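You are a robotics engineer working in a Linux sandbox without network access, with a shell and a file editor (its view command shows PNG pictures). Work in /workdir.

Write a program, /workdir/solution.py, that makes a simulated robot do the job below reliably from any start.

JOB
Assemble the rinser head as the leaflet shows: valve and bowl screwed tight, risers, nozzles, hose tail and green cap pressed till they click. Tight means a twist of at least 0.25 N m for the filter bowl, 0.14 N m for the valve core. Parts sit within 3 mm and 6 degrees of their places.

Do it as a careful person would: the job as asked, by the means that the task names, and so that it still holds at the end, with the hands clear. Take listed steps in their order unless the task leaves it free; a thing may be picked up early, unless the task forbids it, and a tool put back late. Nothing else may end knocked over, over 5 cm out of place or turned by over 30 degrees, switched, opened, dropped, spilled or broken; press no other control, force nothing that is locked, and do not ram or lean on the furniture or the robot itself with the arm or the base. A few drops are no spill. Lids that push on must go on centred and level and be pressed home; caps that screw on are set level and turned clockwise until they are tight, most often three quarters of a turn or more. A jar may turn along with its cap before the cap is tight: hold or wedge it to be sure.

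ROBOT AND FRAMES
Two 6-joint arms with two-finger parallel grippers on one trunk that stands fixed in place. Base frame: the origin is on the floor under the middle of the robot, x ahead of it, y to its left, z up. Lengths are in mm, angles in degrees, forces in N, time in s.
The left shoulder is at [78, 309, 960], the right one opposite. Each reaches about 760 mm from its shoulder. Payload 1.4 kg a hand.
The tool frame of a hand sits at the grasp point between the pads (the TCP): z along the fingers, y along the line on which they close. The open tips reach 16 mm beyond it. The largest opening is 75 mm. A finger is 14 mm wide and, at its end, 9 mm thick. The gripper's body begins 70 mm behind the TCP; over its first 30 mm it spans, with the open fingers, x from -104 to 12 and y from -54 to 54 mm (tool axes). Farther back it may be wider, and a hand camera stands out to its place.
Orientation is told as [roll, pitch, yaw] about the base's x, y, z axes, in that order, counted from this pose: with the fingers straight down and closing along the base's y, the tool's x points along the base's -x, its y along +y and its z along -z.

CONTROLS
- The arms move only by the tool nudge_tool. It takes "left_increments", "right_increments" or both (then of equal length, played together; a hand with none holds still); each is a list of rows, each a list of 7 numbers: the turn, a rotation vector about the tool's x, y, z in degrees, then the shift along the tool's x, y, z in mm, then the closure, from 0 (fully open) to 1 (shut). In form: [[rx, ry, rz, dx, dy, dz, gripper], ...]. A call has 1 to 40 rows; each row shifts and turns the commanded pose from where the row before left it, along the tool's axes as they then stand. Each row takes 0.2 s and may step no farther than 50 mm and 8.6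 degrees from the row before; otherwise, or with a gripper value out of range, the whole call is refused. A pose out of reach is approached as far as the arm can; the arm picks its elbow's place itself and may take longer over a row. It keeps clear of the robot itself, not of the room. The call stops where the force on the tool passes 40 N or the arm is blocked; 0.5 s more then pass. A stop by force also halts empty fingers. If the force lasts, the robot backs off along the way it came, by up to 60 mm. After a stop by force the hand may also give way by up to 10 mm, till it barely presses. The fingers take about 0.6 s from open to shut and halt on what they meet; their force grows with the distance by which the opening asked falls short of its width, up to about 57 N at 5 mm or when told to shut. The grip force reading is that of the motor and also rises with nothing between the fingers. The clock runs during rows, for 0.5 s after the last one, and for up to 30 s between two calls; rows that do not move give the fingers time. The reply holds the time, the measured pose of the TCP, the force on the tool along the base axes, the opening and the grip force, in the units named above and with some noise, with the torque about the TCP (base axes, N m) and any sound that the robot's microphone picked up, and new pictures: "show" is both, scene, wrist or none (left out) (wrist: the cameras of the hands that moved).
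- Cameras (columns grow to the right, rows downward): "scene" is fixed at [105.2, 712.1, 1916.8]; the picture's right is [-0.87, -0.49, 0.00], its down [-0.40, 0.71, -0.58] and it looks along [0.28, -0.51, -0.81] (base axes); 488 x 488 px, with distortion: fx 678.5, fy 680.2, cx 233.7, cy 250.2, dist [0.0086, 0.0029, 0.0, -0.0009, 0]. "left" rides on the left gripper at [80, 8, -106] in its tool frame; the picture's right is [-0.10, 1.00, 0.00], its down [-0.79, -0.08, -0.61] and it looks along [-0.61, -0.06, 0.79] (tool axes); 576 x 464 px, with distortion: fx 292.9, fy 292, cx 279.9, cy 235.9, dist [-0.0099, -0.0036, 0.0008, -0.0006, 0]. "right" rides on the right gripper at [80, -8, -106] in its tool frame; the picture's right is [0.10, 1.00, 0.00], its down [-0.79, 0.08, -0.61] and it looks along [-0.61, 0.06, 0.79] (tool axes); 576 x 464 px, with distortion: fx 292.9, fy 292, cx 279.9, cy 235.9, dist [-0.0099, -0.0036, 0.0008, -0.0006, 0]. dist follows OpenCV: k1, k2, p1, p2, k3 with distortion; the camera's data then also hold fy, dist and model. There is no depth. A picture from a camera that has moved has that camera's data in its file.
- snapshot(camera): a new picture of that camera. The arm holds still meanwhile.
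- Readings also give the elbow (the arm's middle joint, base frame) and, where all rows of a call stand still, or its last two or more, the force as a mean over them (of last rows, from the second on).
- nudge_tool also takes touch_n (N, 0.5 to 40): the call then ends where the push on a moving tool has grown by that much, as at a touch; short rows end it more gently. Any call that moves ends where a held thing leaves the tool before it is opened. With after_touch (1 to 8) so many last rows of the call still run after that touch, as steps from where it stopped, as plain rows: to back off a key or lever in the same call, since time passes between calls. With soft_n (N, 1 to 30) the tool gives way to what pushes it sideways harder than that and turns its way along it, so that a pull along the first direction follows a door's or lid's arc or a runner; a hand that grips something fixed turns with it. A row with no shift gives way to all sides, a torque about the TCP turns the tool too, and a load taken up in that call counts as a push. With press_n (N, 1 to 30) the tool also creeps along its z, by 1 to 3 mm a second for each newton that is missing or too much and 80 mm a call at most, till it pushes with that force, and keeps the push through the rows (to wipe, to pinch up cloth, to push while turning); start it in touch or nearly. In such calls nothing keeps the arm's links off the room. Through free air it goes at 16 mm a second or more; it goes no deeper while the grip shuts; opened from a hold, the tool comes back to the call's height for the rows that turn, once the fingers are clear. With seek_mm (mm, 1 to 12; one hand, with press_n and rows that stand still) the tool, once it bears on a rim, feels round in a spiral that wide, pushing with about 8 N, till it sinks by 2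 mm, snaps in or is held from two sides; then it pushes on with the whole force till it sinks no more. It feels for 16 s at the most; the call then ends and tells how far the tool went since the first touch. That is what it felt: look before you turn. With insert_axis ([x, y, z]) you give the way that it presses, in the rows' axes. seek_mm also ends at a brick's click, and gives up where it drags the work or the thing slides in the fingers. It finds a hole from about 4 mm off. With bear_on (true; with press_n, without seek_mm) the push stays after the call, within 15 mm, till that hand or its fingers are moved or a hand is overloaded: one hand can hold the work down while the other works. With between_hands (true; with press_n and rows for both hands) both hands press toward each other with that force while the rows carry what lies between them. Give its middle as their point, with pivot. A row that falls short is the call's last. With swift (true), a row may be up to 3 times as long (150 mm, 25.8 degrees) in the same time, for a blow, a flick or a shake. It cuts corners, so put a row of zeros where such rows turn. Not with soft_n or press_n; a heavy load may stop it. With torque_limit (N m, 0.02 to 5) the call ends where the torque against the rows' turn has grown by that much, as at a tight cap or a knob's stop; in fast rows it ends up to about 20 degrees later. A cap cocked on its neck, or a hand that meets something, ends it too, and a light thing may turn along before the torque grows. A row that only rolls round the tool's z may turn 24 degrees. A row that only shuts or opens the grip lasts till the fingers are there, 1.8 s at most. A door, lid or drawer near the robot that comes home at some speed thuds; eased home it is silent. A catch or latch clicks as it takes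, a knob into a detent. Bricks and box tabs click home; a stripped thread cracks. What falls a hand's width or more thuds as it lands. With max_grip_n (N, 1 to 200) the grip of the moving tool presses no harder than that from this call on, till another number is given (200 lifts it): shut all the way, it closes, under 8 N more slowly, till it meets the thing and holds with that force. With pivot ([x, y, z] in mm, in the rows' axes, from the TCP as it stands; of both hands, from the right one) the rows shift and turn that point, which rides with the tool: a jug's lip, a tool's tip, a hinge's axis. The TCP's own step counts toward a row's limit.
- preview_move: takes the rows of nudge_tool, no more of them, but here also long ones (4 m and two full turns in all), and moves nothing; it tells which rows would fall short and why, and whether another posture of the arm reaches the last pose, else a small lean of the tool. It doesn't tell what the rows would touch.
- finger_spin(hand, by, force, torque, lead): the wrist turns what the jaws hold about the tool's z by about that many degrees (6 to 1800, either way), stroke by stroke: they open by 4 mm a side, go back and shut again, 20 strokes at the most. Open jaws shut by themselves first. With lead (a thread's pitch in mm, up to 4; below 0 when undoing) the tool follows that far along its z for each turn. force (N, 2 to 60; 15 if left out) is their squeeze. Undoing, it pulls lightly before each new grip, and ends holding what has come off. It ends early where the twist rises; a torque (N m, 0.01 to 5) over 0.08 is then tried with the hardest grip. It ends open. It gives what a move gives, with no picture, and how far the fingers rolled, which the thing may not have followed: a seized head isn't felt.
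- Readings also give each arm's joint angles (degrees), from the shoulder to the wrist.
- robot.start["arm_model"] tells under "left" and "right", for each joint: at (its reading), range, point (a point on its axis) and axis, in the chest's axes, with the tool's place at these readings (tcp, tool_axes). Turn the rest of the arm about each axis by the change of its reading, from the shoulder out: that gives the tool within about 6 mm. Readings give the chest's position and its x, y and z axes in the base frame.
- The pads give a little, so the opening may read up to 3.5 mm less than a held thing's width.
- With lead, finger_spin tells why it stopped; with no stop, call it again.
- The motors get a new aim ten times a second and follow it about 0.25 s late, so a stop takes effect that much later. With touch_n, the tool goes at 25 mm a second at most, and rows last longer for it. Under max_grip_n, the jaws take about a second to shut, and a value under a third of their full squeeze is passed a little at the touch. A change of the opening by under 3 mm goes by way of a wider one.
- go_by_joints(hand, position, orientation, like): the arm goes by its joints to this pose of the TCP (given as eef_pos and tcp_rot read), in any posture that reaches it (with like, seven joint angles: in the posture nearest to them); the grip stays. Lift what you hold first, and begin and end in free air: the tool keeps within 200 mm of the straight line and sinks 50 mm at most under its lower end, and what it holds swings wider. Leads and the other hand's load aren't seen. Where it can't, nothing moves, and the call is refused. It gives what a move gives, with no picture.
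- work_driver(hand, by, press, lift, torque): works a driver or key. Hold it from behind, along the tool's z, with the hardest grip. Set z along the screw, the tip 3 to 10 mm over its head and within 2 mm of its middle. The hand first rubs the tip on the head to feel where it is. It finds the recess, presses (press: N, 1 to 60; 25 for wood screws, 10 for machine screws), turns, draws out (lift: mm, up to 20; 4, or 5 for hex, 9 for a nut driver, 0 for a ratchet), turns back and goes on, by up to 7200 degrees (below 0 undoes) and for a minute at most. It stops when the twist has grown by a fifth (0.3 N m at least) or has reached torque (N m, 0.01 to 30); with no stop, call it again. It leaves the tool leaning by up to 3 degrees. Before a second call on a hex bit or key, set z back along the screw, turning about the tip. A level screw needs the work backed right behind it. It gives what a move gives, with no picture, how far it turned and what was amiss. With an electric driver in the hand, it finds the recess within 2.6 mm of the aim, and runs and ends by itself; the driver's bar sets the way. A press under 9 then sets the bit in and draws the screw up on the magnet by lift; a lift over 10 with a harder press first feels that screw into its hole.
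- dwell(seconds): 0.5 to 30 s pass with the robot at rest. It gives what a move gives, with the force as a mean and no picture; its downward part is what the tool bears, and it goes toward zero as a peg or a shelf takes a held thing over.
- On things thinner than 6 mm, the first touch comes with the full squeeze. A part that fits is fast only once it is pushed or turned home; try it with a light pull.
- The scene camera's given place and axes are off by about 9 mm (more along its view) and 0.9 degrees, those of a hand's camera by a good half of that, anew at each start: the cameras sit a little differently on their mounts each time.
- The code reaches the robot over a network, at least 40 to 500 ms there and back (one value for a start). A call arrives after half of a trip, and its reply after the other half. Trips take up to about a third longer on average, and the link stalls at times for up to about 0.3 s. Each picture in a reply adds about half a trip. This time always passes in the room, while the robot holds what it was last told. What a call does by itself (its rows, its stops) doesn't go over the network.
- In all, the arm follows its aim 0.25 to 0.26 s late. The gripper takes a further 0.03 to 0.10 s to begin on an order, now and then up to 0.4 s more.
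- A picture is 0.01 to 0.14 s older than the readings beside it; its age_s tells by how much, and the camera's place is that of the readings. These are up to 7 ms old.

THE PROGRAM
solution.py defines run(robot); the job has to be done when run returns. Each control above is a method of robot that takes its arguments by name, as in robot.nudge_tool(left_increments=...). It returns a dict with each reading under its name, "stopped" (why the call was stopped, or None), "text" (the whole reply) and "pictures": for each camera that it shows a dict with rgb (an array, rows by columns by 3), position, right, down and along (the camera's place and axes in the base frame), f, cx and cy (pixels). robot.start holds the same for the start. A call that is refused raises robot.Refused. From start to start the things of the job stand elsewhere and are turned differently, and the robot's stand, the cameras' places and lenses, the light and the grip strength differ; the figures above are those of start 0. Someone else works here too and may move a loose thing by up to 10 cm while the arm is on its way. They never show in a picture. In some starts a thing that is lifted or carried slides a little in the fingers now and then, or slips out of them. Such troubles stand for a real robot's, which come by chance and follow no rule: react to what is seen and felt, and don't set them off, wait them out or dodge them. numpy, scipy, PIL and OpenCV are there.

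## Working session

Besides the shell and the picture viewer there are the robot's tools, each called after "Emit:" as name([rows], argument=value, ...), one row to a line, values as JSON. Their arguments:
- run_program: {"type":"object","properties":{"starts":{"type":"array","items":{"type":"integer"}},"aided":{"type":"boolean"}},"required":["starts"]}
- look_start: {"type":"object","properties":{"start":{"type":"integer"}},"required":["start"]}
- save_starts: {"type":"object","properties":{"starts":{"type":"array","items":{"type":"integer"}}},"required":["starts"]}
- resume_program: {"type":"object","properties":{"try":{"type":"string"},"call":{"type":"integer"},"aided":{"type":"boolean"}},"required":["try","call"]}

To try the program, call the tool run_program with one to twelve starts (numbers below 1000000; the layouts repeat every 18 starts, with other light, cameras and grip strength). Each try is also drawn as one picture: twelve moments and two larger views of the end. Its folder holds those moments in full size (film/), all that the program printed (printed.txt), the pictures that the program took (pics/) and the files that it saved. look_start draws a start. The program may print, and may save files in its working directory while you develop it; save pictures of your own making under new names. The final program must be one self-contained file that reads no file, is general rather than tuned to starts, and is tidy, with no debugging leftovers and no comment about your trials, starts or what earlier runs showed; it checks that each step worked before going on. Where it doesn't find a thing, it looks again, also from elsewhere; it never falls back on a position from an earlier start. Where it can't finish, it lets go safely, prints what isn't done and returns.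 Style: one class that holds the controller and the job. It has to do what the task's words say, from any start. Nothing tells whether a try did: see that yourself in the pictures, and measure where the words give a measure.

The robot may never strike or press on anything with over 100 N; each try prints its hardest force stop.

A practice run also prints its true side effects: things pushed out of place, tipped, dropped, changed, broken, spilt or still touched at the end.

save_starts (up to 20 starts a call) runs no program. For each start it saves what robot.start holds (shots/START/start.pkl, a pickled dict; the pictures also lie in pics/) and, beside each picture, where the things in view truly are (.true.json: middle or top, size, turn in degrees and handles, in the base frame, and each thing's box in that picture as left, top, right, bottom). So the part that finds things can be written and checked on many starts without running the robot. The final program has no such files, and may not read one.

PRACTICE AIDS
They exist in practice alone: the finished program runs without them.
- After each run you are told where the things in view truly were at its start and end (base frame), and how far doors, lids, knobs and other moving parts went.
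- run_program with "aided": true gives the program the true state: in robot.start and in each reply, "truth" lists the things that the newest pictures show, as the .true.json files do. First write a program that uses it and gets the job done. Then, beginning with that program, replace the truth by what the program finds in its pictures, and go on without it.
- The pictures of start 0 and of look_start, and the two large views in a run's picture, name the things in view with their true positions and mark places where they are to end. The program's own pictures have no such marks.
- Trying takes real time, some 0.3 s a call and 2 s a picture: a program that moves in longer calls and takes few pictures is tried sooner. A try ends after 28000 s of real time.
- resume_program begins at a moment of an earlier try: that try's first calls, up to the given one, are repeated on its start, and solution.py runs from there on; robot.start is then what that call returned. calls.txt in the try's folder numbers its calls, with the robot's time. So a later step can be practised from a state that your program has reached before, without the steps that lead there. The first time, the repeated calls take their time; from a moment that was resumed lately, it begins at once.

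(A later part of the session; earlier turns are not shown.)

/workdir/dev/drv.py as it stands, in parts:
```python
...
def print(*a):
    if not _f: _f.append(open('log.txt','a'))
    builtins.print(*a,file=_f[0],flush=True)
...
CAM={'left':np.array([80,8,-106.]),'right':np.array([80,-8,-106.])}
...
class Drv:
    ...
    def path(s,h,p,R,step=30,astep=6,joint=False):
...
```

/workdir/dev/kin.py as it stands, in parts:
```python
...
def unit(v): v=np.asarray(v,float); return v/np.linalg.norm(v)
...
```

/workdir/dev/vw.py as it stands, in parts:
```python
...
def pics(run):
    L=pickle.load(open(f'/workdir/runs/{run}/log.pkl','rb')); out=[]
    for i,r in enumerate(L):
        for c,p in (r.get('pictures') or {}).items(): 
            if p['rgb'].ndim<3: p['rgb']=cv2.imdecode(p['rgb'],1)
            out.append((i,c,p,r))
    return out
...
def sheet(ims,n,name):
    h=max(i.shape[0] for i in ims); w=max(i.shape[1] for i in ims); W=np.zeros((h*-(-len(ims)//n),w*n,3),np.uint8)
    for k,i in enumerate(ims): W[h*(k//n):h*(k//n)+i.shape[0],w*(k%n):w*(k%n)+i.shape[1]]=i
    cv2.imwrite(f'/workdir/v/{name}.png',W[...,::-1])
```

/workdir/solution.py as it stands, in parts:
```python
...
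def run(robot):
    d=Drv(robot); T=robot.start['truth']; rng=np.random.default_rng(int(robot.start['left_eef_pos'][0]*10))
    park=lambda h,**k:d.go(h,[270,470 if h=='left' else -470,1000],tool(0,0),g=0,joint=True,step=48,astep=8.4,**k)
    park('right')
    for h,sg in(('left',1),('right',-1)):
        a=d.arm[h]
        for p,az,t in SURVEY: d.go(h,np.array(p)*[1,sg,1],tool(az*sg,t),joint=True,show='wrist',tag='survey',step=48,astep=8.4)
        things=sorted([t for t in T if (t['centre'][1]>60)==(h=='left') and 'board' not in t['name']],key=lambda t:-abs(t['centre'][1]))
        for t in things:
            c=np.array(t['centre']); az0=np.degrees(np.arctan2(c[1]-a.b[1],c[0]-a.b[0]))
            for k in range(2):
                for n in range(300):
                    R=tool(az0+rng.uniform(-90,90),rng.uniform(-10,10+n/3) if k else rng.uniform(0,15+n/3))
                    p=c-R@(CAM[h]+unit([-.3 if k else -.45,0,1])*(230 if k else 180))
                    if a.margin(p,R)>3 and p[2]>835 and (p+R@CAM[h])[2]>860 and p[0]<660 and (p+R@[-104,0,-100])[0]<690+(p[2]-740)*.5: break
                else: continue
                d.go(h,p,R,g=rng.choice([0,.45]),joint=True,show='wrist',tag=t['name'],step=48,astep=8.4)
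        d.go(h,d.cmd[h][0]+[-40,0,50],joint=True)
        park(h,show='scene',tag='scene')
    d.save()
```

Emit:
run_program(starts=[0,1,2,3,4,5,6,7,8], aided=true)

```text
start 0: the program ran to its end; ended at 72 s after 33 calls; force stops 0; side effects: none; picture: runs/006_start0/film.png
truly, at the start (base frame, mm): rinser manifold middle [489.0, -247.0, 760.0], turned 141.0 degrees; bowl seal middle [490.0, 140.0, 759.0], turned -90.0 degrees; filter cartridge middle [517.0, 373.0, 770.0], turned 96.0 degrees; spray bar middle [560.0, 182.0, 762.0], turned -90.0 degrees; filter bowl middle [645.0, -52.0, 772.0], turned 45.0 degrees; hose tail middle [454.0, 352.0, 763.0], turned 88.0 degrees; valve core middle [564.0, 11.0, 769.0], turned 35.0 degrees; valve cap middle [648.0, 102.0, 750.0], turned 176.0 degrees; riser pipe middle [566.0, 58.0, 779.0], turned -80.0 degrees; riser pipe middle [442.0, -35.0, 770.0], turned -158.0 degrees; spray nozzle middle [441.0, 73.0, 762.0], turned -9.0 degrees; spray nozzle middle [613.0, 185.0, 753.0], turned -125.0 degrees; spray nozzle middle [473.0, -81.0, 753.0], turned -157.0 degrees; spray nozzle middle [380.0, -82.0, 753.0], turned -130.0 degrees; rinser parts board middle [490.0, 140.0, 753.0], turned -90.0 degrees
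truly, at the end (base frame, mm): rinser manifold middle [489.0, -247.0, 760.0], turned 141.0 degrees; bowl seal middle [490.0, 140.0, 759.0], turned -90.0 degrees; spray bar middle [560.0, 182.0, 762.0], turned -90.0 degrees; filter bowl middle [645.0, -52.0, 772.0], turned 45.0 degrees; valve core middle [564.0, 11.0, 769.0], turned 35.0 degrees; valve cap middle [648.0, 102.0, 750.0], turned 176.0 degrees; riser pipe middle [566.0, 58.0, 779.0], turned -80.0 degrees; riser pipe middle [442.0, -35.0, 770.0], turned -158.0 degrees; spray nozzle middle [441.0, 73.0, 762.0], turned -9.0 degrees; spray nozzle middle [613.0, 185.0, 753.0], turned -125.0 degrees; spray nozzle middle [473.0, -81.0, 753.0], turned -157.0 degrees; spray nozzle middle [380.0, -82.0, 753.0], turned -130.0 degrees

start 1: the program ran to its end; ended at 82 s after 35 calls; force stops 0; side effects: none; picture: runs/006_start1/film.png
truly, at the start (base frame, mm): rinser manifold middle [510.0, -194.0, 760.0], turned 88.0 degrees; bowl seal middle [490.0, 240.0, 759.0], turned -90.0 degrees; filter cartridge middle [592.0, 138.0, 779.0], turned 121.0 degrees; spray bar middle [547.0, 400.0, 761.0], turned -75.0 degrees; filter bowl middle [551.0, 14.0, 772.0], turned 75.0 degrees; hose tail middle [381.0, -108.0, 763.0], turned 23.0 degrees; valve core middle [624.0, 46.0, 760.0], turned 124.0 degrees; valve cap middle [451.0, 69.0, 750.0], turned 125.0 degrees; riser pipe middle [450.0, 336.0, 779.0], turned 5.0 degrees; riser pipe middle [629.0, 217.0, 770.0], turned -128.0 degrees; spray nozzle middle [482.0, 405.0, 753.0], turned -110.0 degrees; spray nozzle middle [642.0, 99.0, 753.0], turned -89.0 degrees; spray nozzle middle [486.0, 196.0, 762.0], turned -46.0 degrees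; spray nozzle middle [361.0, 199.0, 749.0], turned 81.0 degrees; rinser parts board middle [490.0, 240.0, 753.0], turned -90.0 degrees
truly, at the end (base frame, mm): rinser manifold middle [510.0, -194.0, 760.0], turned 88.0 degrees; bowl seal middle [490.0, 240.0, 759.0], turned -90.0 degrees; filter cartridge middle [592.0, 138.0, 779.0], turned 121.0 degrees; spray bar middle [547.0, 400.0, 761.0], turned -75.0 degrees; filter bowl middle [551.0, 14.0, 772.0], turned 75.0 degrees; hose tail middle [381.0, -108.0, 763.0], turned 23.0 degrees; valve core middle [624.0, 46.0, 760.0], turned 124.0 degrees; valve cap middle [451.0, 69.0, 750.0], turned 125.0 degrees; riser pipe middle [450.0, 336.0, 779.0], turned 5.0 degrees; riser pipe middle [629.0, 217.0, 770.0], turned -128.0 degrees; spray nozzle middle [482.0, 405.0, 753.0], turned -110.0 degrees; spray nozzle middle [642.0, 99.0, 753.0], turned -89.0 degrees; spray nozzle middle [486.0, 196.0, 762.0], turned -46.0 degrees; rinser parts board middle [490.0, 240.0, 753.0], turned -90.0 degrees

start 2: the program ran to its end; ended at 94 s after 34 calls; force stops 0; side effects: none; picture: runs/006_start2/film.png
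truly, at the start (base frame, mm): rinser manifold middle [503.0, -102.0, 760.0], turned -174.0 degrees; bowl seal middle [490.0, 240.0, 759.0], turned -90.0 degrees; filter cartridge middle [571.0, 313.0, 779.0], turned 156.0 degrees; spray bar middle [644.0, 337.0, 753.0], turned -95.0 degrees; filter bowl middle [641.0, 103.0, 772.0], turned 60.0 degrees; hose tail middle [586.0, 39.0, 763.0], turned -155.0 degrees; valve core middle [541.0, 482.0, 753.0], turned -2.0 degrees; valve cap middle [512.0, 69.0, 750.0], turned -106.0 degrees; riser pipe middle [370.0, 197.0, 770.0], turned 117.0 degrees; riser pipe middle [455.0, 430.0, 748.0], turned 3.0 degrees; spray nozzle middle [447.0, 208.0, 762.0], turned 174.0 degrees; spray nozzle middle [370.0, 113.0, 753.0], turned -114.0 degrees; spray nozzle middle [462.0, 28.0, 753.0], turned -54.0 degrees; spray nozzle middle [383.0, 70.0, 753.0], turned 107.0 degrees; rinser parts board middle [490.0, 240.0, 753.0], turned -90.0 degrees
truly, at the end (base frame, mm): rinser manifold middle [503.0, -102.0, 760.0], turned -174.0 degrees; bowl seal middle [490.0, 240.0, 759.0], turned -90.0 degrees; filter cartridge middle [571.0, 313.0, 779.0], turned 156.0 degrees; spray bar middle [644.0, 337.0, 753.0], turned -95.0 degrees; filter bowl middle [641.0, 103.0, 772.0], turned 60.0 degrees; hose tail middle [586.0, 39.0, 763.0], turned -155.0 degrees; valve core middle [541.0, 482.0, 753.0], turned -2.0 degrees; valve cap middle [512.0, 69.0, 750.0], turned -106.0 degrees; riser pipe middle [455.0, 430.0, 748.0], turned 3.0 degrees; spray nozzle middle [447.0, 208.0, 762.0], turned 174.0 degrees; spray nozzle middle [370.0, 113.0, 753.0], turned -114.0 degrees; spray nozzle middle [462.0, 28.0, 753.0], turned -54.0 degrees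; spray nozzle middle [383.0, 70.0, 753.0], turned 107.0 degrees; rinser parts board middle [490.0, 240.0, 753.0], turned -90.0 degrees

start 3: the program ran to its end; ended at 75 s after 33 calls; force stops 0; side effects: none; picture: runs/006_start3/film.png
truly, at the start (base frame, mm): rinser manifold middle [432.0, -364.0, 760.0], turned -101.0 degrees; bowl seal middle [490.0, 90.0, 759.0], turned -90.0 degrees; filter cartridge middle [587.0, -228.0, 770.0], turned -119.0 degrees; spray bar middle [664.0, 156.0, 753.0], turned 88.0 degrees; filter bowl middle [564.0, 49.0, 781.0], turned -113.0 degrees; hose tail middle [607.0, -83.0, 763.0], turned -56.0 degrees; valve core middle [399.0, -79.0, 760.0], turned -143.0 degrees; valve cap middle [439.0, -152.0, 750.0], turned -104.0 degrees; riser pipe middle [496.0, 288.0, 770.0], turned 14.0 degrees; riser pipe middle [626.0, -30.0, 770.0], turned 156.0 degrees; spray nozzle middle [415.0, 305.0, 753.0], turned -73.0 degrees; spray nozzle middle [475.0, -78.0, 753.0], turned -114.0 degrees; spray nozzle middle [407.0, 263.0, 753.0], turned 14.0 degrees; spray nozzle middle [533.0, 172.0, 762.0], turned -5.0 degrees; rinser parts board middle [490.0, 90.0, 753.0], turned -90.0 degrees
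truly, at the end (base frame, mm): rinser manifold middle [432.0, -364.0, 760.0], turned -101.0 degrees; bowl seal middle [490.0, 90.0, 759.0], turned -90.0 degrees; filter cartridge middle [587.0, -228.0, 770.0], turned -119.0 degrees; spray bar middle [664.0, 156.0, 753.0], turned 88.0 degrees; filter bowl middle [564.0, 49.0, 781.0], turned -113.0 degrees; hose tail middle [607.0, -83.0, 763.0], turned -56.0 degrees; valve core middle [399.0, -79.0, 760.0], turned -143.0 degrees; valve cap middle [439.0, -152.0, 750.0], turned -104.0 degrees; riser pipe middle [496.0, 288.0, 770.0], turned 14.0 degrees; riser pipe middle [626.0, -30.0, 770.0], turned 156.0 degrees; spray nozzle middle [415.0, 305.0, 753.0], turned -73.0 degrees; spray nozzle middle [475.0, -78.0, 753.0], turned -114.0 degrees; spray nozzle middle [407.0, 263.0, 753.0], turned 14.0 degrees; spray nozzle middle [533.0, 172.0, 762.0], turned -5.0 degrees

start 4: the program ran to its end; ended at 90 s after 34 calls; force stops 0; side effects: none; picture: runs/006_start4/film.png
truly, at the start (base frame, mm): rinser manifold middle [496.0, -275.0, 760.0], turned -92.0 degrees; bowl seal middle [490.0, 90.0, 759.0], turned -90.0 degrees; filter cartridge middle [469.0, -84.0, 770.0], turned -96.0 degrees; spray bar middle [560.0, 132.0, 762.0], turned -90.0 degrees; filter bowl middle [579.0, -20.0, 781.0], turned -145.0 degrees; hose tail middle [380.0, -210.0, 763.0], turned 102.0 degrees; valve core middle [609.0, -178.0, 760.0], turned 126.0 degrees; valve cap middle [507.0, -25.0, 759.0], turned 172.0 degrees; riser pipe middle [372.0, -41.0, 770.0], turned 176.0 degrees; riser pipe middle [471.0, 301.0, 770.0], turned 100.0 degrees; spray nozzle middle [522.0, 221.0, 762.0], turned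 124.0 degrees; spray nozzle middle [605.0, 81.0, 753.0], turned 69.0 degrees; spray nozzle middle [444.0, -10.0, 762.0], turned -29.0 degrees; spray nozzle middle [473.0, 265.0, 753.0], turned -172.0 degrees; rinser parts board middle [490.0, 90.0, 753.0], turned -90.0 degrees
truly, at the end (base frame, mm): rinser manifold middle [496.0, -275.0, 760.0], turned -92.0 degrees; bowl seal middle [490.0, 90.0, 759.0], turned -90.0 degrees; filter cartridge middle [469.0, -84.0, 770.0], turned -96.0 degrees; spray bar middle [560.0, 132.0, 762.0], turned -90.0 degrees; filter bowl middle [579.0, -20.0, 781.0], turned -145.0 degrees; hose tail middle [380.0, -210.0, 763.0], turned 102.0 degrees; valve core middle [609.0, -178.0, 760.0], turned 126.0 degrees; valve cap middle [507.0, -25.0, 759.0], turned 172.0 degrees; riser pipe middle [372.0, -41.0, 770.0], turned 176.0 degrees; riser pipe middle [471.0, 301.0, 770.0], turned 100.0 degrees; spray nozzle middle [522.0, 221.0, 762.0], turned 124.0 degrees; spray nozzle middle [605.0, 81.0, 753.0], turned 69.0 degrees; spray nozzle middle [444.0, -10.0, 762.0], turned -29.0 degrees; spray nozzle middle [473.0, 265.0, 753.0], turned -172.0 degrees

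start 5: the program ran to its end; ended at 84 s after 33 calls; force stops 0; side effects: none; picture: runs/006_start5/film.png
truly, at the start (base frame, mm): rinser manifold middle [530.0, -190.0, 760.0], turned -13.0 degrees; bowl seal middle [490.0, 140.0, 759.0], turned -90.0 degrees; filter cartridge middle [500.0, 384.0, 770.0], turned -148.0 degrees; spray bar middle [560.0, 182.0, 762.0], turned -90.0 degrees; filter bowl middle [622.0, 7.0, 776.0], turned 66.0 degrees; hose tail middle [613.0, -60.0, 763.0], turned -126.0 degrees; valve core middle [453.0, 195.0, 769.0], turned 167.0 degrees; valve cap middle [399.0, 313.0, 750.0], turned -177.0 degrees; riser pipe middle [649.0, 154.0, 770.0], turned -44.0 degrees; riser pipe middle [526.0, -40.0, 770.0], turned 142.0 degrees; spray nozzle middle [580.0, 308.0, 753.0], turned -6.0 degrees; spray nozzle middle [455.0, 316.0, 749.0], turned 0.0 degrees; spray nozzle middle [458.0, -6.0, 762.0], turned -51.0 degrees; spray nozzle middle [518.0, 320.0, 753.0], turned -170.0 degrees; rinser parts board middle [490.0, 140.0, 753.0], turned -90.0 degrees
truly, at the end (base frame, mm): rinser manifold middle [530.0, -190.0, 760.0], turned -13.0 degrees; bowl seal middle [490.0, 140.0, 759.0], turned -90.0 degrees; filter cartridge middle [500.0, 384.0, 770.0], turned -148.0 degrees; spray bar middle [560.0, 182.0, 762.0], turned -90.0 degrees; filter bowl middle [622.0, 7.0, 776.0], turned 66.0 degrees; hose tail middle [613.0, -60.0, 763.0], turned -126.0 degrees; valve core middle [453.0, 195.0, 769.0], turned 167.0 degrees; valve cap middle [399.0, 313.0, 750.0], turned -177.0 degrees; riser pipe middle [649.0, 154.0, 770.0], turned -44.0 degrees; riser pipe middle [526.0, -40.0, 770.0], turned 142.0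 degrees; spray nozzle middle [580.0, 308.0, 753.0], turned -6.0 degrees; spray nozzle middle [455.0, 316.0, 749.0], turned 0.0 degrees; spray nozzle middle [458.0, -6.0, 762.0], turned -51.0 degrees; spray nozzle middle [518.0, 320.0, 753.0], turned -170.0 degrees

start 6: the program ran to its end; ended at 82 s after 34 calls; force stops 0; side effects: none; picture: runs/006_start6/film.png
truly, at the start (base frame, mm): rinser manifold middle [507.0, -227.0, 760.0], turned 91.0 degrees; bowl seal middle [490.0, 140.0, 759.0], turned -90.0 degrees; filter cartridge middle [628.0, 244.0, 770.0], turned 85.0 degrees; spray bar middle [571.0, 105.0, 762.0], turned 96.0 degrees; filter bowl middle [542.0, 340.0, 772.0], turned 110.0 degrees; hose tail middle [623.0, 130.0, 763.0], turned 72.0 degrees; valve core middle [395.0, -179.0, 760.0], turned 129.0 degrees; valve cap middle [494.0, 47.0, 759.0], turned -2.0 degrees; riser pipe middle [441.0, 4.0, 779.0], turned 117.0 degrees; riser pipe middle [652.0, 59.0, 770.0], turned 141.0 degrees; spray nozzle middle [394.0, -29.0, 753.0], turned -130.0 degrees; spray nozzle middle [480.0, 3.0, 762.0], turned -31.0 degrees; spray nozzle middle [612.0, -49.0, 753.0], turned -128.0 degrees; spray nozzle middle [495.0, 185.0, 758.0], turned -6.0 degrees; rinser parts board middle [490.0, 140.0, 753.0], turned -90.0 degrees
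truly, at the end (base frame, mm): rinser manifold middle [507.0, -227.0, 760.0], turned 91.0 degrees; bowl seal middle [490.0, 140.0, 759.0], turned -90.0 degrees; filter cartridge middle [628.0, 244.0, 770.0], turned 85.0 degrees; spray bar middle [571.0, 105.0, 762.0], turned 96.0 degrees; filter bowl middle [542.0, 340.0, 772.0], turned 110.0 degrees; hose tail middle [623.0, 130.0, 763.0], turned 72.0 degrees; valve core middle [395.0, -179.0, 760.0], turned 129.0 degrees; valve cap middle [494.0, 47.0, 759.0], turned -2.0 degrees; riser pipe middle [441.0, 4.0, 779.0], turned 117.0 degrees; riser pipe middle [652.0, 59.0, 770.0], turned 141.0 degrees; spray nozzle middle [394.0, -29.0, 753.0], turned -130.0 degrees; spray nozzle middle [480.0, 3.0, 762.0], turned -31.0 degrees; spray nozzle middle [612.0, -49.0, 753.0], turned -128.0 degrees; spray nozzle middle [495.0, 185.0, 758.0], turned -6.0 degrees

start 7: the program ran to its end; ended at 77 s after 33 calls; force stops 0; side effects: none; picture: runs/006_start7/film.png
truly, at the start (base frame, mm): rinser manifold middle [549.0, -292.0, 760.0], turned -95.0 degrees; bowl seal middle [464.0, 51.0, 759.0], turned -89.0 degrees; filter cartridge middle [644.0, -63.0, 770.0], turned 145.0 degrees; spray bar middle [557.0, 171.0, 762.0], turned 108.0 degrees; filter bowl middle [425.0, -146.0, 764.0], turned -4.0 degrees; hose tail middle [415.0, -254.0, 763.0], turned 11.0 degrees; valve core middle [390.0, -138.0, 760.0], turned -152.0 degrees; valve cap middle [562.0, 9.0, 759.0], turned 35.0 degrees; riser pipe middle [475.0, 231.0, 748.0], turned 0.0 degrees; riser pipe middle [622.0, -137.0, 770.0], turned 151.0 degrees; spray nozzle middle [370.0, 234.0, 753.0], turned 37.0 degrees; spray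 nozzle middle [552.0, -57.0, 762.0], turned 82.0 degrees; spray nozzle middle [649.0, -16.0, 753.0], turned -89.0 degrees; spray nozzle middle [462.0, 114.0, 762.0], turned -171.0 degrees; rinser parts board middle [464.0, 51.0, 753.0], turned -89.0 degrees
truly, at the end (base frame, mm): rinser manifold middle [549.0, -292.0, 760.0], turned -95.0 degrees; bowl seal middle [464.0, 51.0, 759.0], turned -89.0 degrees; filter cartridge middle [644.0, -63.0, 770.0], turned 145.0 degrees; spray bar middle [557.0, 171.0, 762.0], turned 108.0 degrees; filter bowl middle [425.0, -146.0, 764.0], turned -4.0 degrees; hose tail middle [415.0, -254.0, 763.0], turned 11.0 degrees; valve core middle [390.0, -138.0, 760.0], turned -152.0 degrees; valve cap middle [562.0, 9.0, 759.0], turned 35.0 degrees; riser pipe middle [475.0, 231.0, 748.0], turned 0.0 degrees; riser pipe middle [622.0, -137.0, 770.0], turned 151.0 degrees; spray nozzle middle [370.0, 234.0, 753.0], turned 37.0 degrees; spray nozzle middle [552.0, -57.0, 762.0], turned 82.0 degrees; spray nozzle middle [649.0, -16.0, 753.0], turned -89.0 degrees; spray nozzle middle [462.0, 114.0, 762.0], turned -171.0 degrees

start 8: the program ran to its end; ended at 91 s after 34 calls; force stops 0; side effects: none; picture: runs/006_start8/film.png
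truly, at the start (base frame, mm): rinser manifold middle [548.0, -301.0, 760.0], turned -173.0 degrees; bowl seal middle [490.0, 40.0, 759.0], turned -90.0 degrees; filter cartridge middle [371.0, 228.0, 770.0], turned 127.0 degrees; spray bar middle [522.0, 211.0, 753.0], turned 0.0 degrees; filter bowl middle [470.0, -58.0, 781.0], turned -82.0 degrees; hose tail middle [373.0, -242.0, 763.0], turned 150.0 degrees; valve core middle [633.0, -72.0, 760.0], turned 133.0 degrees; valve cap middle [377.0, -183.0, 750.0], turned -161.0 degrees; riser pipe middle [623.0, 152.0, 770.0], turned -29.0 degrees; riser pipe middle [633.0, -21.0, 770.0], turned -54.0 degrees; spray nozzle middle [523.0, -28.0, 762.0], turned 74.0 degrees; spray nozzle middle [374.0, 6.0, 753.0], turned -51.0 degrees; spray nozzle middle [556.0, 143.0, 762.0], turned -122.0 degrees; spray nozzle middle [486.0, 146.0, 762.0], turned 154.0 degrees; rinser parts board middle [490.0, 40.0, 753.0], turned -90.0 degrees
truly, at the end (base frame, mm): rinser manifold middle [548.0, -301.0, 760.0], turned -173.0 degrees; bowl seal middle [490.0, 40.0, 759.0], turned -90.0 degrees; filter cartridge middle [371.0, 228.0, 770.0], turned 127.0 degrees; spray bar middle [522.0, 211.0, 753.0], turned 0.0 degrees; filter bowl middle [470.0, -58.0, 781.0], turned -82.0 degrees; hose tail middle [373.0, -242.0, 763.0], turned 150.0 degrees; valve core middle [633.0, -72.0, 760.0], turned 133.0 degrees; valve cap middle [377.0, -183.0, 750.0], turned -161.0 degrees; riser pipe middle [623.0, 152.0, 770.0], turned -29.0 degrees; riser pipe middle [633.0, -21.0, 770.0], turned -54.0 degrees; spray nozzle middle [523.0, -28.0, 762.0], turned 74.0 degrees; spray nozzle middle [374.0, 6.0, 753.0], turned -51.0 degrees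; spray nozzle middle [556.0, 143.0, 762.0], turned -122.0 degrees; spray nozzle middle [486.0, 146.0, 762.0], turned 154.0 degrees
```

```bash
cd /workdir; python3 - <<'E'
s=open('solution.py').read()
s=s.replace("p=c-R@(CAM[h]+unit([-.3 if k else -.45,0,1])*(230 if k else 180))","p=c-R@(CAM[h]+unit([rng.uniform(-.55,-.25),rng.uniform(-.1,.1),1])*rng.uniform(*((220,280) if k else (170,240))))")
s=s.replace("p[2]>835 and (p+R@CAM[h])[2]>860","p[2]>833 and (p+R@CAM[h])[2]>850").replace("p[0]<660","p[0]<700").replace("<690+(p[2]-740)*.5","<690+((p+R@[-104,0,-100])[2]-740)*.5")
open('solution.py','w').write(s)
E
cat > /tmp/a.py <<'E'
import sys; sys.path.insert(0,'/workdir/dev')
from vw import *
P=pics('006_start7'); print([r.get('tag') for i,c,p,r in P])
ims=[p['rgb'][::-1,::-1][90:] for i,c,p,r in P if r.get('tag')=='survey']
sheet([cv2.resize(i,None,fx=.75,fy=.75,interpolation=cv2.INTER_AREA) for i in ims[2:]],4,'a')
E
python3 /tmp/a.py
```

```text
[None, None, None, 'survey', 'survey', 'survey', 'survey', 'survey', 'survey', 'survey', 'spray nozzle', 'riser pipe', 'spray bar', 'spray nozzle', 'scene', 'survey', 'survey', 'survey', 'survey', 'survey', 'survey', 'survey', 'rinser manifold', 'hose tail', 'filter bowl', 'valve core', 'riser pipe', 'filter cartridge', 'spray nozzle', 'bowl seal', 'spray nozzle', 'valve cap', 'scene']
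```

View /workdir/v/a.png

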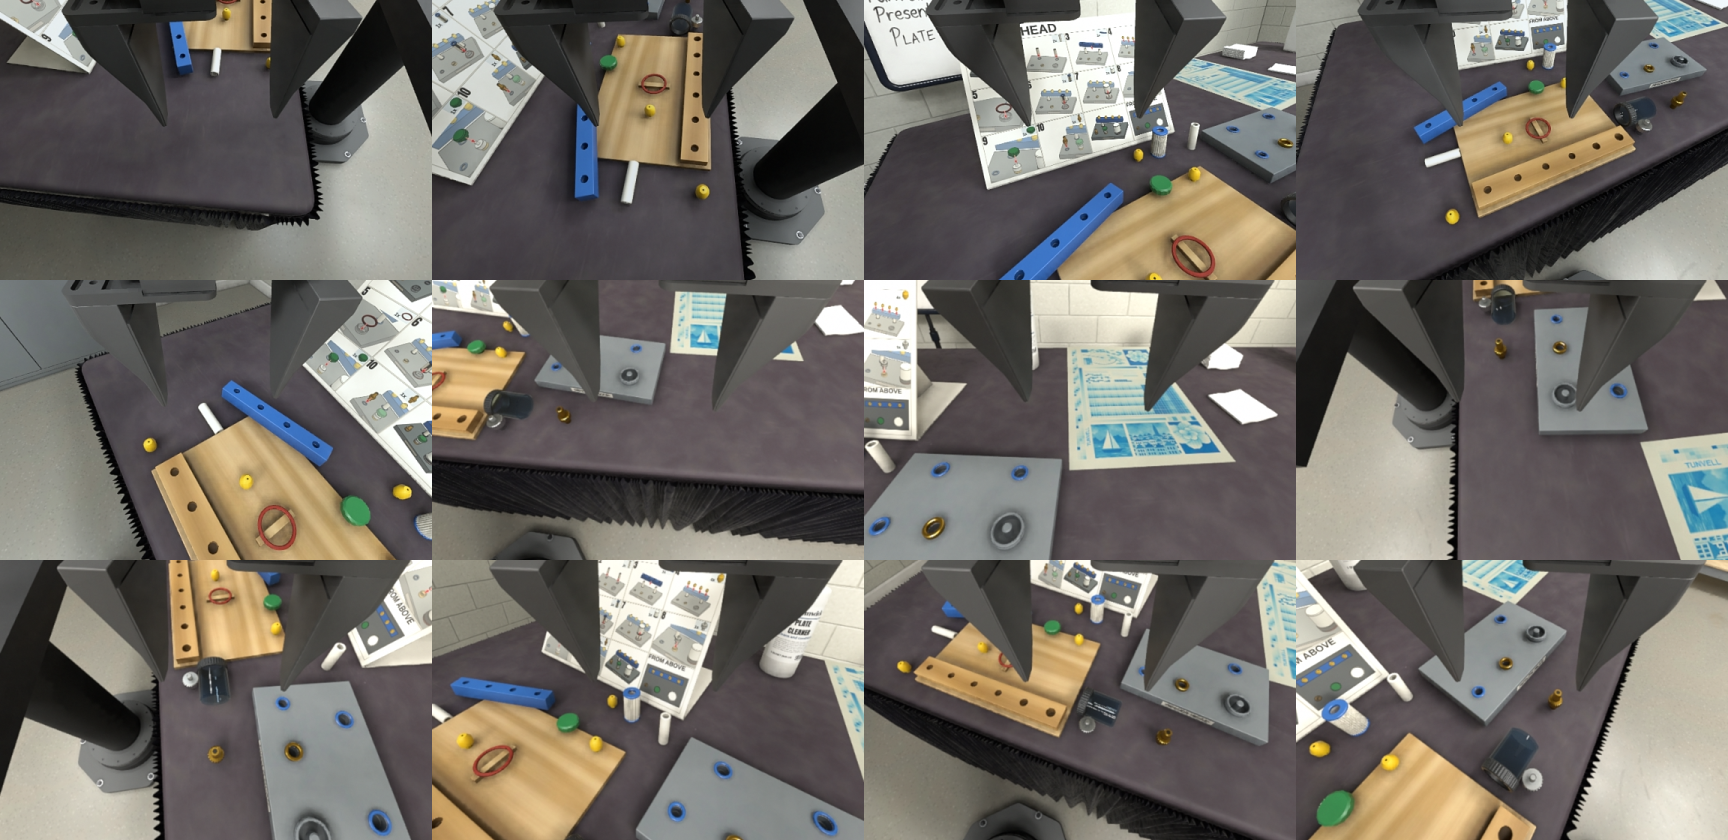

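Emit:
run_program(starts=[9,10,11,12,13,14,15,16,17], aided=true)

```text
start 9: the program ran to its end; ended at 118 s after 47 calls; force stops 0; side effects: none; picture: runs/007_start9/film.png
truly, at the start (base frame, mm): rinser manifold middle [535.0, -195.0, 760.0], turned 119.0 degrees; bowl seal middle [490.0, 240.0, 759.0], turned -90.0 degrees; filter cartridge middle [638.0, 120.0, 770.0], turned 89.0 degrees; spray bar middle [562.0, 271.0, 762.0], turned -91.0 degrees; filter bowl middle [571.0, 95.0, 781.0], turned 28.0 degrees; hose tail middle [593.0, 9.0, 763.0], turned 86.0 degrees; valve core middle [382.0, 70.0, 760.0], turned -42.0 degrees; valve cap middle [466.0, 159.0, 759.0], turned 54.0 degrees; riser pipe middle [355.0, 379.0, 748.0], turned 90.0 degrees; riser pipe middle [651.0, 253.0, 770.0], turned -144.0 degrees; spray nozzle middle [453.0, 261.0, 762.0], turned -22.0 degrees; spray nozzle middle [645.0, 329.0, 753.0], turned 52.0 degrees; spray nozzle middle [490.0, 422.0, 753.0], turned 116.0 degrees; spray nozzle middle [419.0, 409.0, 753.0], turned -82.0 degrees; rinser parts board middle [490.0, 240.0, 753.0], turned -90.0 degrees
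truly, at the end (base frame, mm): rinser manifold middle [535.0, -195.0, 760.0], turned 119.0 degrees; bowl seal middle [490.0, 240.0, 759.0], turned -90.0 degrees; filter cartridge middle [638.0, 120.0, 770.0], turned 89.0 degrees; spray bar middle [562.0, 271.0, 762.0], turned -91.0 degrees; filter bowl middle [571.0, 95.0, 781.0], turned 28.0 degrees; hose tail middle [593.0, 9.0, 763.0], turned 86.0 degrees; valve core middle [382.0, 70.0, 760.0], turned -42.0 degrees; valve cap middle [466.0, 159.0, 759.0], turned 54.0 degrees; riser pipe middle [355.0, 379.0, 748.0], turned 90.0 degrees; riser pipe middle [651.0, 253.0, 770.0], turned -144.0 degrees; spray nozzle middle [453.0, 261.0, 762.0], turned -22.0 degrees; spray nozzle middle [645.0, 329.0, 753.0], turned 52.0 degrees; spray nozzle middle [490.0, 422.0, 753.0], turned 116.0 degrees; spray nozzle middle [419.0, 409.0, 753.0], turned -82.0 degrees; rinser parts board middle [490.0, 240.0, 753.0], turned -90.0 degrees

start 10: the program ran to its end; ended at 104 s after 47 calls; force stops 0; side effects: none; picture: runs/007_start10/film.png
truly, at the start (base frame, mm): rinser manifold middle [522.0, -254.0, 760.0], turned 55.0 degrees; bowl seal middle [490.0, 90.0, 759.0], turned -90.0 degrees; filter cartridge middle [468.0, 290.0, 755.0], turned -177.0 degrees; spray bar middle [588.0, 252.0, 761.0], turned -93.0 degrees; filter bowl middle [643.0, -87.0, 764.0], turned 15.0 degrees; hose tail middle [446.0, 175.0, 772.0], turned 57.0 degrees; valve core middle [418.0, -75.0, 760.0], turned 52.0 degrees; valve cap middle [537.0, 249.0, 750.0], turned -90.0 degrees; riser pipe middle [632.0, 240.0, 770.0], turned 158.0 degrees; riser pipe middle [523.0, 326.0, 770.0], turned 119.0 degrees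; spray nozzle middle [494.0, 181.0, 762.0], turned -169.0 degrees; spray nozzle middle [638.0, -28.0, 753.0], turned -106.0 degrees; spray nozzle middle [629.0, 12.0, 753.0], turned -11.0 degrees; spray nozzle middle [615.0, 113.0, 753.0], turned -136.0 degrees
truly, at the end (base frame, mm): rinser manifold middle [522.0, -254.0, 760.0], turned 55.0 degrees; bowl seal middle [490.0, 90.0, 759.0], turned -90.0 degrees; filter cartridge middle [468.0, 290.0, 755.0], turned -177.0 degrees; spray bar middle [588.0, 252.0, 761.0], turned -93.0 degrees; filter bowl middle [643.0, -87.0, 764.0], turned 15.0 degrees; hose tail middle [446.0, 175.0, 772.0], turned 57.0 degrees; valve core middle [418.0, -75.0, 760.0], turned 52.0 degrees; valve cap middle [537.0, 249.0, 750.0], turned -90.0 degrees; riser pipe middle [632.0, 240.0, 770.0], turned 158.0 degrees; riser pipe middle [523.0, 326.0, 770.0], turned 119.0 degrees; spray nozzle middle [494.0, 181.0, 762.0], turned -169.0 degrees; spray nozzle middle [638.0, -28.0, 753.0], turned -106.0 degrees; spray nozzle middle [629.0, 12.0, 753.0], turned -11.0 degrees; spray nozzle middle [615.0, 113.0, 753.0], turned -136.0 degrees

start 11: the program ran to its end; ended at 112 s after 47 calls; force stops 0; side effects: none; picture: runs/007_start11/film.png
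truly, at the start (base frame, mm): rinser manifold middle [424.0, -115.0, 760.0], turned 94.0 degrees; bowl seal middle [490.0, 190.0, 759.0], turned -90.0 degrees; filter cartridge middle [597.0, -5.0, 770.0], turned 121.0 degrees; spray bar middle [560.0, 232.0, 762.0], turned -90.0 degrees; filter bowl middle [628.0, -87.0, 772.0], turned -53.0 degrees; hose tail middle [504.0, 396.0, 763.0], turned -97.0 degrees; valve core middle [630.0, 254.0, 760.0], turned 163.0 degrees; valve cap middle [467.0, 51.0, 759.0], turned -121.0 degrees; riser pipe middle [520.0, 279.0, 779.0], turned -112.0 degrees; riser pipe middle [629.0, 121.0, 770.0], turned 155.0 degrees; spray nozzle middle [399.0, 356.0, 753.0], turned 83.0 degrees; spray nozzle middle [392.0, 23.0, 751.0], turned 173.0 degrees; spray nozzle middle [441.0, 180.0, 762.0], turned 124.0 degrees; spray nozzle middle [543.0, -91.0, 753.0], turned 143.0 degrees
truly, at the end (base frame, mm): rinser manifold middle [424.0, -115.0, 760.0], turned 94.0 degrees; bowl seal middle [490.0, 190.0, 759.0], turned -90.0 degrees; filter cartridge middle [597.0, -5.0, 770.0], turned 121.0 degrees; spray bar middle [560.0, 232.0, 762.0], turned -90.0 degrees; filter bowl middle [628.0, -87.0, 772.0], turned -53.0 degrees; hose tail middle [504.0, 396.0, 763.0], turned -97.0 degrees; valve core middle [630.0, 254.0, 760.0], turned 163.0 degrees; valve cap middle [467.0, 51.0, 759.0], turned -121.0 degrees; riser pipe middle [520.0, 279.0, 779.0], turned -112.0 degrees; riser pipe middle [629.0, 121.0, 770.0], turned 155.0 degrees; spray nozzle middle [399.0, 356.0, 753.0], turned 83.0 degrees; spray nozzle middle [392.0, 23.0, 751.0], turned 173.0 degrees; spray nozzle middle [441.0, 180.0, 762.0], turned 124.0 degrees; spray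 nozzle middle [543.0, -91.0, 753.0], turned 143.0 degrees; rinser parts board middle [490.0, 190.0, 753.0], turned -90.0 degrees

start 12: the program ran to its end; ended at 122 s after 47 calls; force stops 0; side effects: none; picture: runs/007_start12/film.png
truly, at the start (base frame, mm): rinser manifold middle [546.0, -124.0, 760.0], turned -180.0 degrees; bowl seal middle [477.0, 195.0, 759.0], turned -89.0 degrees; filter cartridge middle [480.0, 17.0, 770.0], turned -70.0 degrees; spray bar middle [631.0, 72.0, 753.0], turned -83.0 degrees; filter bowl middle [556.0, 182.0, 781.0], turned -174.0 degrees; hose tail middle [534.0, 397.0, 750.0], turned -6.0 degrees; valve core middle [448.0, 322.0, 769.0], turned -25.0 degrees; valve cap middle [463.0, 133.0, 759.0], turned 62.0 degrees; riser pipe middle [540.0, 9.0, 770.0], turned -175.0 degrees; riser pipe middle [508.0, 398.0, 770.0], turned 169.0 degrees; spray nozzle middle [525.0, 127.0, 762.0], turned -113.0 degrees; spray nozzle middle [364.0, 51.0, 753.0], turned 92.0 degrees; spray nozzle middle [505.0, 277.0, 762.0], turned 39.0 degrees; spray nozzle middle [458.0, 244.0, 760.0], turned 161.0 degrees; rinser parts board middle [477.0, 195.0, 753.0], turned -89.0 degrees
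truly, at the end (base frame, mm): rinser manifold middle [546.0, -124.0, 760.0], turned -180.0 degrees; bowl seal middle [477.0, 195.0, 759.0], turned -89.0 degrees; filter cartridge middle [480.0, 17.0, 770.0], turned -70.0 degrees; spray bar middle [631.0, 72.0, 753.0], turned -83.0 degrees; filter bowl middle [556.0, 182.0, 781.0], turned -174.0 degrees; hose tail middle [534.0, 397.0, 750.0], turned -6.0 degrees; valve core middle [448.0, 322.0, 769.0], turned -25.0 degrees; riser pipe middle [540.0, 9.0, 770.0], turned -175.0 degrees; riser pipe middle [508.0, 398.0, 770.0], turned 169.0 degrees; spray nozzle middle [525.0, 127.0, 762.0], turned -113.0 degrees; spray nozzle middle [364.0, 51.0, 753.0], turned 92.0 degrees; spray nozzle middle [458.0, 244.0, 760.0], turned 161.0 degrees; rinser parts board middle [477.0, 195.0, 753.0], turned -89.0 degrees

start 13: the program ran to its end; ended at 130 s after 47 calls; force stops 0; side effects: none; picture: runs/007_start13/film.png
truly, at the start (base frame, mm): rinser manifold middle [474.0, -157.0, 760.0], turned -11.0 degrees; bowl seal middle [490.0, 190.0, 759.0], turned -90.0 degrees; filter cartridge middle [643.0, -63.0, 770.0], turned 131.0 degrees; spray bar middle [560.0, 232.0, 762.0], turned -90.0 degrees; filter bowl middle [643.0, 200.0, 772.0], turned -130.0 degrees; hose tail middle [480.0, 396.0, 763.0], turned -7.0 degrees; valve core middle [613.0, 78.0, 760.0], turned 152.0 degrees; valve cap middle [430.0, -12.0, 750.0], turned -77.0 degrees; riser pipe middle [599.0, 1.0, 770.0], turned -22.0 degrees; riser pipe middle [495.0, -7.0, 770.0], turned 119.0 degrees; spray nozzle middle [535.0, 109.0, 762.0], turned 90.0 degrees; spray nozzle middle [473.0, 303.0, 762.0], turned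 -72.0 degrees; spray nozzle middle [554.0, 367.0, 753.0], turned -127.0 degrees; spray nozzle middle [610.0, 301.0, 753.0], turned -16.0 degrees; rinser parts board middle [490.0, 190.0, 753.0], turned -90.0 degrees
truly, at the end (base frame, mm): rinser manifold middle [474.0, -157.0, 760.0], turned -11.0 degrees; bowl seal middle [490.0, 190.0, 759.0], turned -90.0 degrees; filter cartridge middle [643.0, -63.0, 770.0], turned 131.0 degrees; spray bar middle [560.0, 232.0, 762.0], turned -90.0 degrees; filter bowl middle [643.0, 200.0, 772.0], turned -130.0 degrees; hose tail middle [480.0, 396.0, 763.0], turned -7.0 degrees; valve core middle [613.0, 78.0, 760.0], turned 152.0 degrees; valve cap middle [430.0, -12.0, 750.0], turned -77.0 degrees; riser pipe middle [599.0, 1.0, 770.0], turned -22.0 degrees; riser pipe middle [495.0, -7.0, 770.0], turned 119.0 degrees; spray nozzle middle [535.0, 109.0, 762.0], turned 90.0 degrees; spray nozzle middle [473.0, 303.0, 762.0], turned -72.0 degrees; spray nozzle middle [554.0, 367.0, 753.0], turned -127.0 degrees; spray nozzle middle [610.0, 301.0, 753.0], turned -16.0 degrees; rinser parts board middle [490.0, 190.0, 753.0], turned -90.0 degrees

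start 14: the program ran to its end; ended at 113 s after 47 calls; force stops 0; side effects: none; picture: runs/007_start14/film.png
truly, at the start (base frame, mm): rinser manifold middle [554.0, -306.0, 760.0], turned -126.0 degrees; bowl seal middle [490.0, 90.0, 759.0], turned -90.0 degrees; filter cartridge middle [547.0, -117.0, 770.0], turned 32.0 degrees; spray bar middle [507.0, 313.0, 753.0], turned 3.0 degrees; filter bowl middle [409.0, -115.0, 772.0], turned -137.0 degrees; hose tail middle [373.0, 56.0, 763.0], turned -56.0 degrees; valve core middle [562.0, 8.0, 769.0], turned 100.0 degrees; valve cap middle [610.0, 109.0, 750.0], turned 128.0 degrees; riser pipe middle [377.0, 322.0, 770.0], turned 67.0 degrees; riser pipe middle [524.0, 203.0, 779.0], turned 120.0 degrees; spray nozzle middle [444.0, 62.0, 762.0], turned 15.0 degrees; spray nozzle middle [655.0, -45.0, 749.0], turned 92.0 degrees; spray nozzle middle [448.0, 187.0, 762.0], turned -130.0 degrees; spray nozzle middle [605.0, 165.0, 753.0], turned 126.0 degrees; rinser parts board middle [490.0, 90.0, 753.0], turned -90.0 degrees
truly, at the end (base frame, mm): rinser manifold middle [554.0, -306.0, 760.0], turned -126.0 degrees; bowl seal middle [490.0, 90.0, 759.0], turned -90.0 degrees; filter cartridge middle [547.0, -117.0, 770.0], turned 32.0 degrees; spray bar middle [507.0, 313.0, 753.0], turned 3.0 degrees; filter bowl middle [409.0, -115.0, 772.0], turned -137.0 degrees; hose tail middle [373.0, 56.0, 763.0], turned -56.0 degrees; valve core middle [562.0, 8.0, 769.0], turned 100.0 degrees; valve cap middle [610.0, 109.0, 750.0], turned 128.0 degrees; riser pipe middle [377.0, 322.0, 770.0], turned 67.0 degrees; riser pipe middle [524.0, 203.0, 779.0], turned 120.0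 degrees; spray nozzle middle [444.0, 62.0, 762.0], turned 15.0 degrees; spray nozzle middle [655.0, -45.0, 749.0], turned 92.0 degrees; spray nozzle middle [448.0, 187.0, 762.0], turned -130.0 degrees; spray nozzle middle [605.0, 165.0, 753.0], turned 126.0 degrees

start 15: the program ran to its end; ended at 123 s after 47 calls; force stops 0; side effects: none; picture: runs/007_start15/film.png
truly, at the start (base frame, mm): rinser manifold middle [478.0, -149.0, 760.0], turned 85.0 degrees; bowl seal middle [465.0, 213.0, 759.0], turned -92.0 degrees; filter cartridge middle [570.0, 348.0, 779.0], turned -73.0 degrees; spray bar middle [638.0, 1.0, 753.0], turned -85.0 degrees; filter bowl middle [505.0, 19.0, 764.0], turned -7.0 degrees; hose tail middle [541.0, 252.0, 772.0], turned 129.0 degrees; valve core middle [542.0, 189.0, 769.0], turned 113.0 degrees; valve cap middle [427.0, 78.0, 759.0], turned -115.0 degrees; riser pipe middle [515.0, 294.0, 779.0], turned -81.0 degrees; riser pipe middle [624.0, 219.0, 770.0], turned -97.0 degrees; spray nozzle middle [448.0, 292.0, 762.0], turned -35.0 degrees; spray nozzle middle [613.0, 237.0, 751.0], turned -157.0 degrees; spray nozzle middle [343.0, 371.0, 749.0], turned -89.0 degrees; spray nozzle middle [445.0, 183.0, 760.0], turned 122.0 degrees; rinser parts board middle [467.0, 212.0, 753.0], turned -96.0 degrees
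truly, at the end (base frame, mm): rinser manifold middle [478.0, -149.0, 760.0], turned 85.0 degrees; bowl seal middle [465.0, 213.0, 759.0], turned -92.0 degrees; filter cartridge middle [570.0, 348.0, 779.0], turned -73.0 degrees; spray bar middle [638.0, 1.0, 753.0], turned -85.0 degrees; filter bowl middle [505.0, 19.0, 764.0], turned -7.0 degrees; hose tail middle [541.0, 252.0, 772.0], turned 129.0 degrees; valve core middle [542.0, 189.0, 769.0], turned 113.0 degrees; valve cap middle [427.0, 78.0, 759.0], turned -115.0 degrees; riser pipe middle [515.0, 294.0, 779.0], turned -81.0 degrees; riser pipe middle [624.0, 219.0, 770.0], turned -97.0 degrees; spray nozzle middle [448.0, 292.0, 762.0], turned -35.0 degrees; spray nozzle middle [613.0, 237.0, 751.0], turned -157.0 degrees; spray nozzle middle [343.0, 371.0, 749.0], turned -89.0 degrees; spray nozzle middle [445.0, 183.0, 760.0], turned 122.0 degrees; rinser parts board middle [467.0, 212.0, 753.0], turned -96.0 degrees

start 16: the program ran to its end; ended at 118 s after 47 calls; force stops 0; side effects: none; picture: runs/007_start16/film.png
truly, at the start (base frame, mm): rinser manifold middle [516.0, -320.0, 760.0], turned -94.0 degrees; bowl seal middle [513.0, 56.0, 759.0], turned -94.0 degrees; filter cartridge middle [524.0, -134.0, 770.0], turned 49.0 degrees; spray bar middle [585.0, 93.0, 762.0], turned -94.0 degrees; filter bowl middle [683.0, 124.0, 772.0], turned 87.0 degrees; hose tail middle [530.0, 183.0, 772.0], turned 115.0 degrees; valve core middle [621.0, -134.0, 760.0], turned -12.0 degrees; valve cap middle [671.0, 28.0, 750.0], turned -65.0 degrees; riser pipe middle [435.0, 281.0, 770.0], turned 134.0 degrees; riser pipe middle [504.0, 293.0, 770.0], turned 127.0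 degrees; spray nozzle middle [572.0, -75.0, 762.0], turned 92.0 degrees; spray nozzle middle [481.0, -53.0, 762.0], turned 134.0 degrees; spray nozzle middle [491.0, 253.0, 753.0], turned 132.0 degrees; spray nozzle middle [645.0, -214.0, 753.0], turned -92.0 degrees; rinser parts board middle [513.0, 56.0, 753.0], turned -94.0 degrees
truly, at the end (base frame, mm): rinser manifold middle [516.0, -320.0, 760.0], turned -94.0 degrees; bowl seal middle [513.0, 56.0, 759.0], turned -94.0 degrees; filter cartridge middle [524.0, -134.0, 770.0], turned 49.0 degrees; spray bar middle [585.0, 93.0, 762.0], turned -94.0 degrees; filter bowl middle [683.0, 124.0, 772.0], turned 87.0 degrees; hose tail middle [530.0, 183.0, 772.0], turned 115.0 degrees; valve core middle [621.0, -134.0, 760.0], turned -12.0 degrees; valve cap middle [671.0, 28.0, 750.0], turned -65.0 degrees; riser pipe middle [504.0, 293.0, 770.0], turned 127.0 degrees; spray nozzle middle [572.0, -75.0, 762.0], turned 92.0 degrees; spray nozzle middle [481.0, -53.0, 762.0], turned 134.0 degrees; spray nozzle middle [491.0, 253.0, 753.0], turned 132.0 degrees; spray nozzle middle [645.0, -214.0, 753.0], turned -92.0 degrees

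start 17: the program ran to its end; ended at 120 s after 47 calls; force stops 0; side effects: none; picture: runs/007_start17/film.png
truly, at the start (base frame, mm): rinser manifold middle [523.0, -156.0, 760.0], turned -150.0 degrees; bowl seal middle [490.0, 190.0, 759.0], turned -90.0 degrees; filter cartridge middle [448.0, 394.0, 754.0], turned 177.0 degrees; spray bar middle [549.0, 279.0, 762.0], turned -87.0 degrees; filter bowl middle [632.0, 273.0, 772.0], turned 65.0 degrees; hose tail middle [374.0, 157.0, 763.0], turned -171.0 degrees; valve core middle [557.0, 100.0, 769.0], turned -125.0 degrees; valve cap middle [528.0, 11.0, 750.0], turned 56.0 degrees; riser pipe middle [445.0, 108.0, 779.0], turned 95.0 degrees; riser pipe middle [623.0, 23.0, 770.0], turned -87.0 degrees; spray nozzle middle [484.0, 408.0, 753.0], turned 2.0 degrees; spray nozzle middle [371.0, 81.0, 753.0], turned 25.0 degrees; spray nozzle middle [457.0, 239.0, 762.0], turned -86.0 degrees; spray nozzle middle [409.0, 28.0, 753.0], turned -74.0 degrees; rinser parts board middle [490.0, 190.0, 753.0], turned -90.0 degrees
truly, at the end (base frame, mm): rinser manifold middle [523.0, -156.0, 760.0], turned -150.0 degrees; bowl seal middle [490.0, 190.0, 759.0], turned -90.0 degrees; filter cartridge middle [448.0, 394.0, 754.0], turned 177.0 degrees; spray bar middle [549.0, 279.0, 762.0], turned -87.0 degrees; filter bowl middle [632.0, 273.0, 772.0], turned 65.0 degrees; hose tail middle [374.0, 157.0, 763.0], turned -171.0 degrees; valve core middle [557.0, 100.0, 769.0], turned -125.0 degrees; valve cap middle [528.0, 11.0, 750.0], turned 56.0 degrees; riser pipe middle [445.0, 108.0, 779.0], turned 95.0 degrees; riser pipe middle [623.0, 23.0, 770.0], turned -87.0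 degrees; spray nozzle middle [484.0, 408.0, 753.0], turned 2.0 degrees; spray nozzle middle [371.0, 81.0, 753.0], turned 25.0 degrees; spray nozzle middle [457.0, 239.0, 762.0], turned -86.0 degrees; spray nozzle middle [409.0, 28.0, 753.0], turned -74.0 degrees; rinser parts board middle [490.0, 190.0, 753.0], turned -90.0 degrees
```

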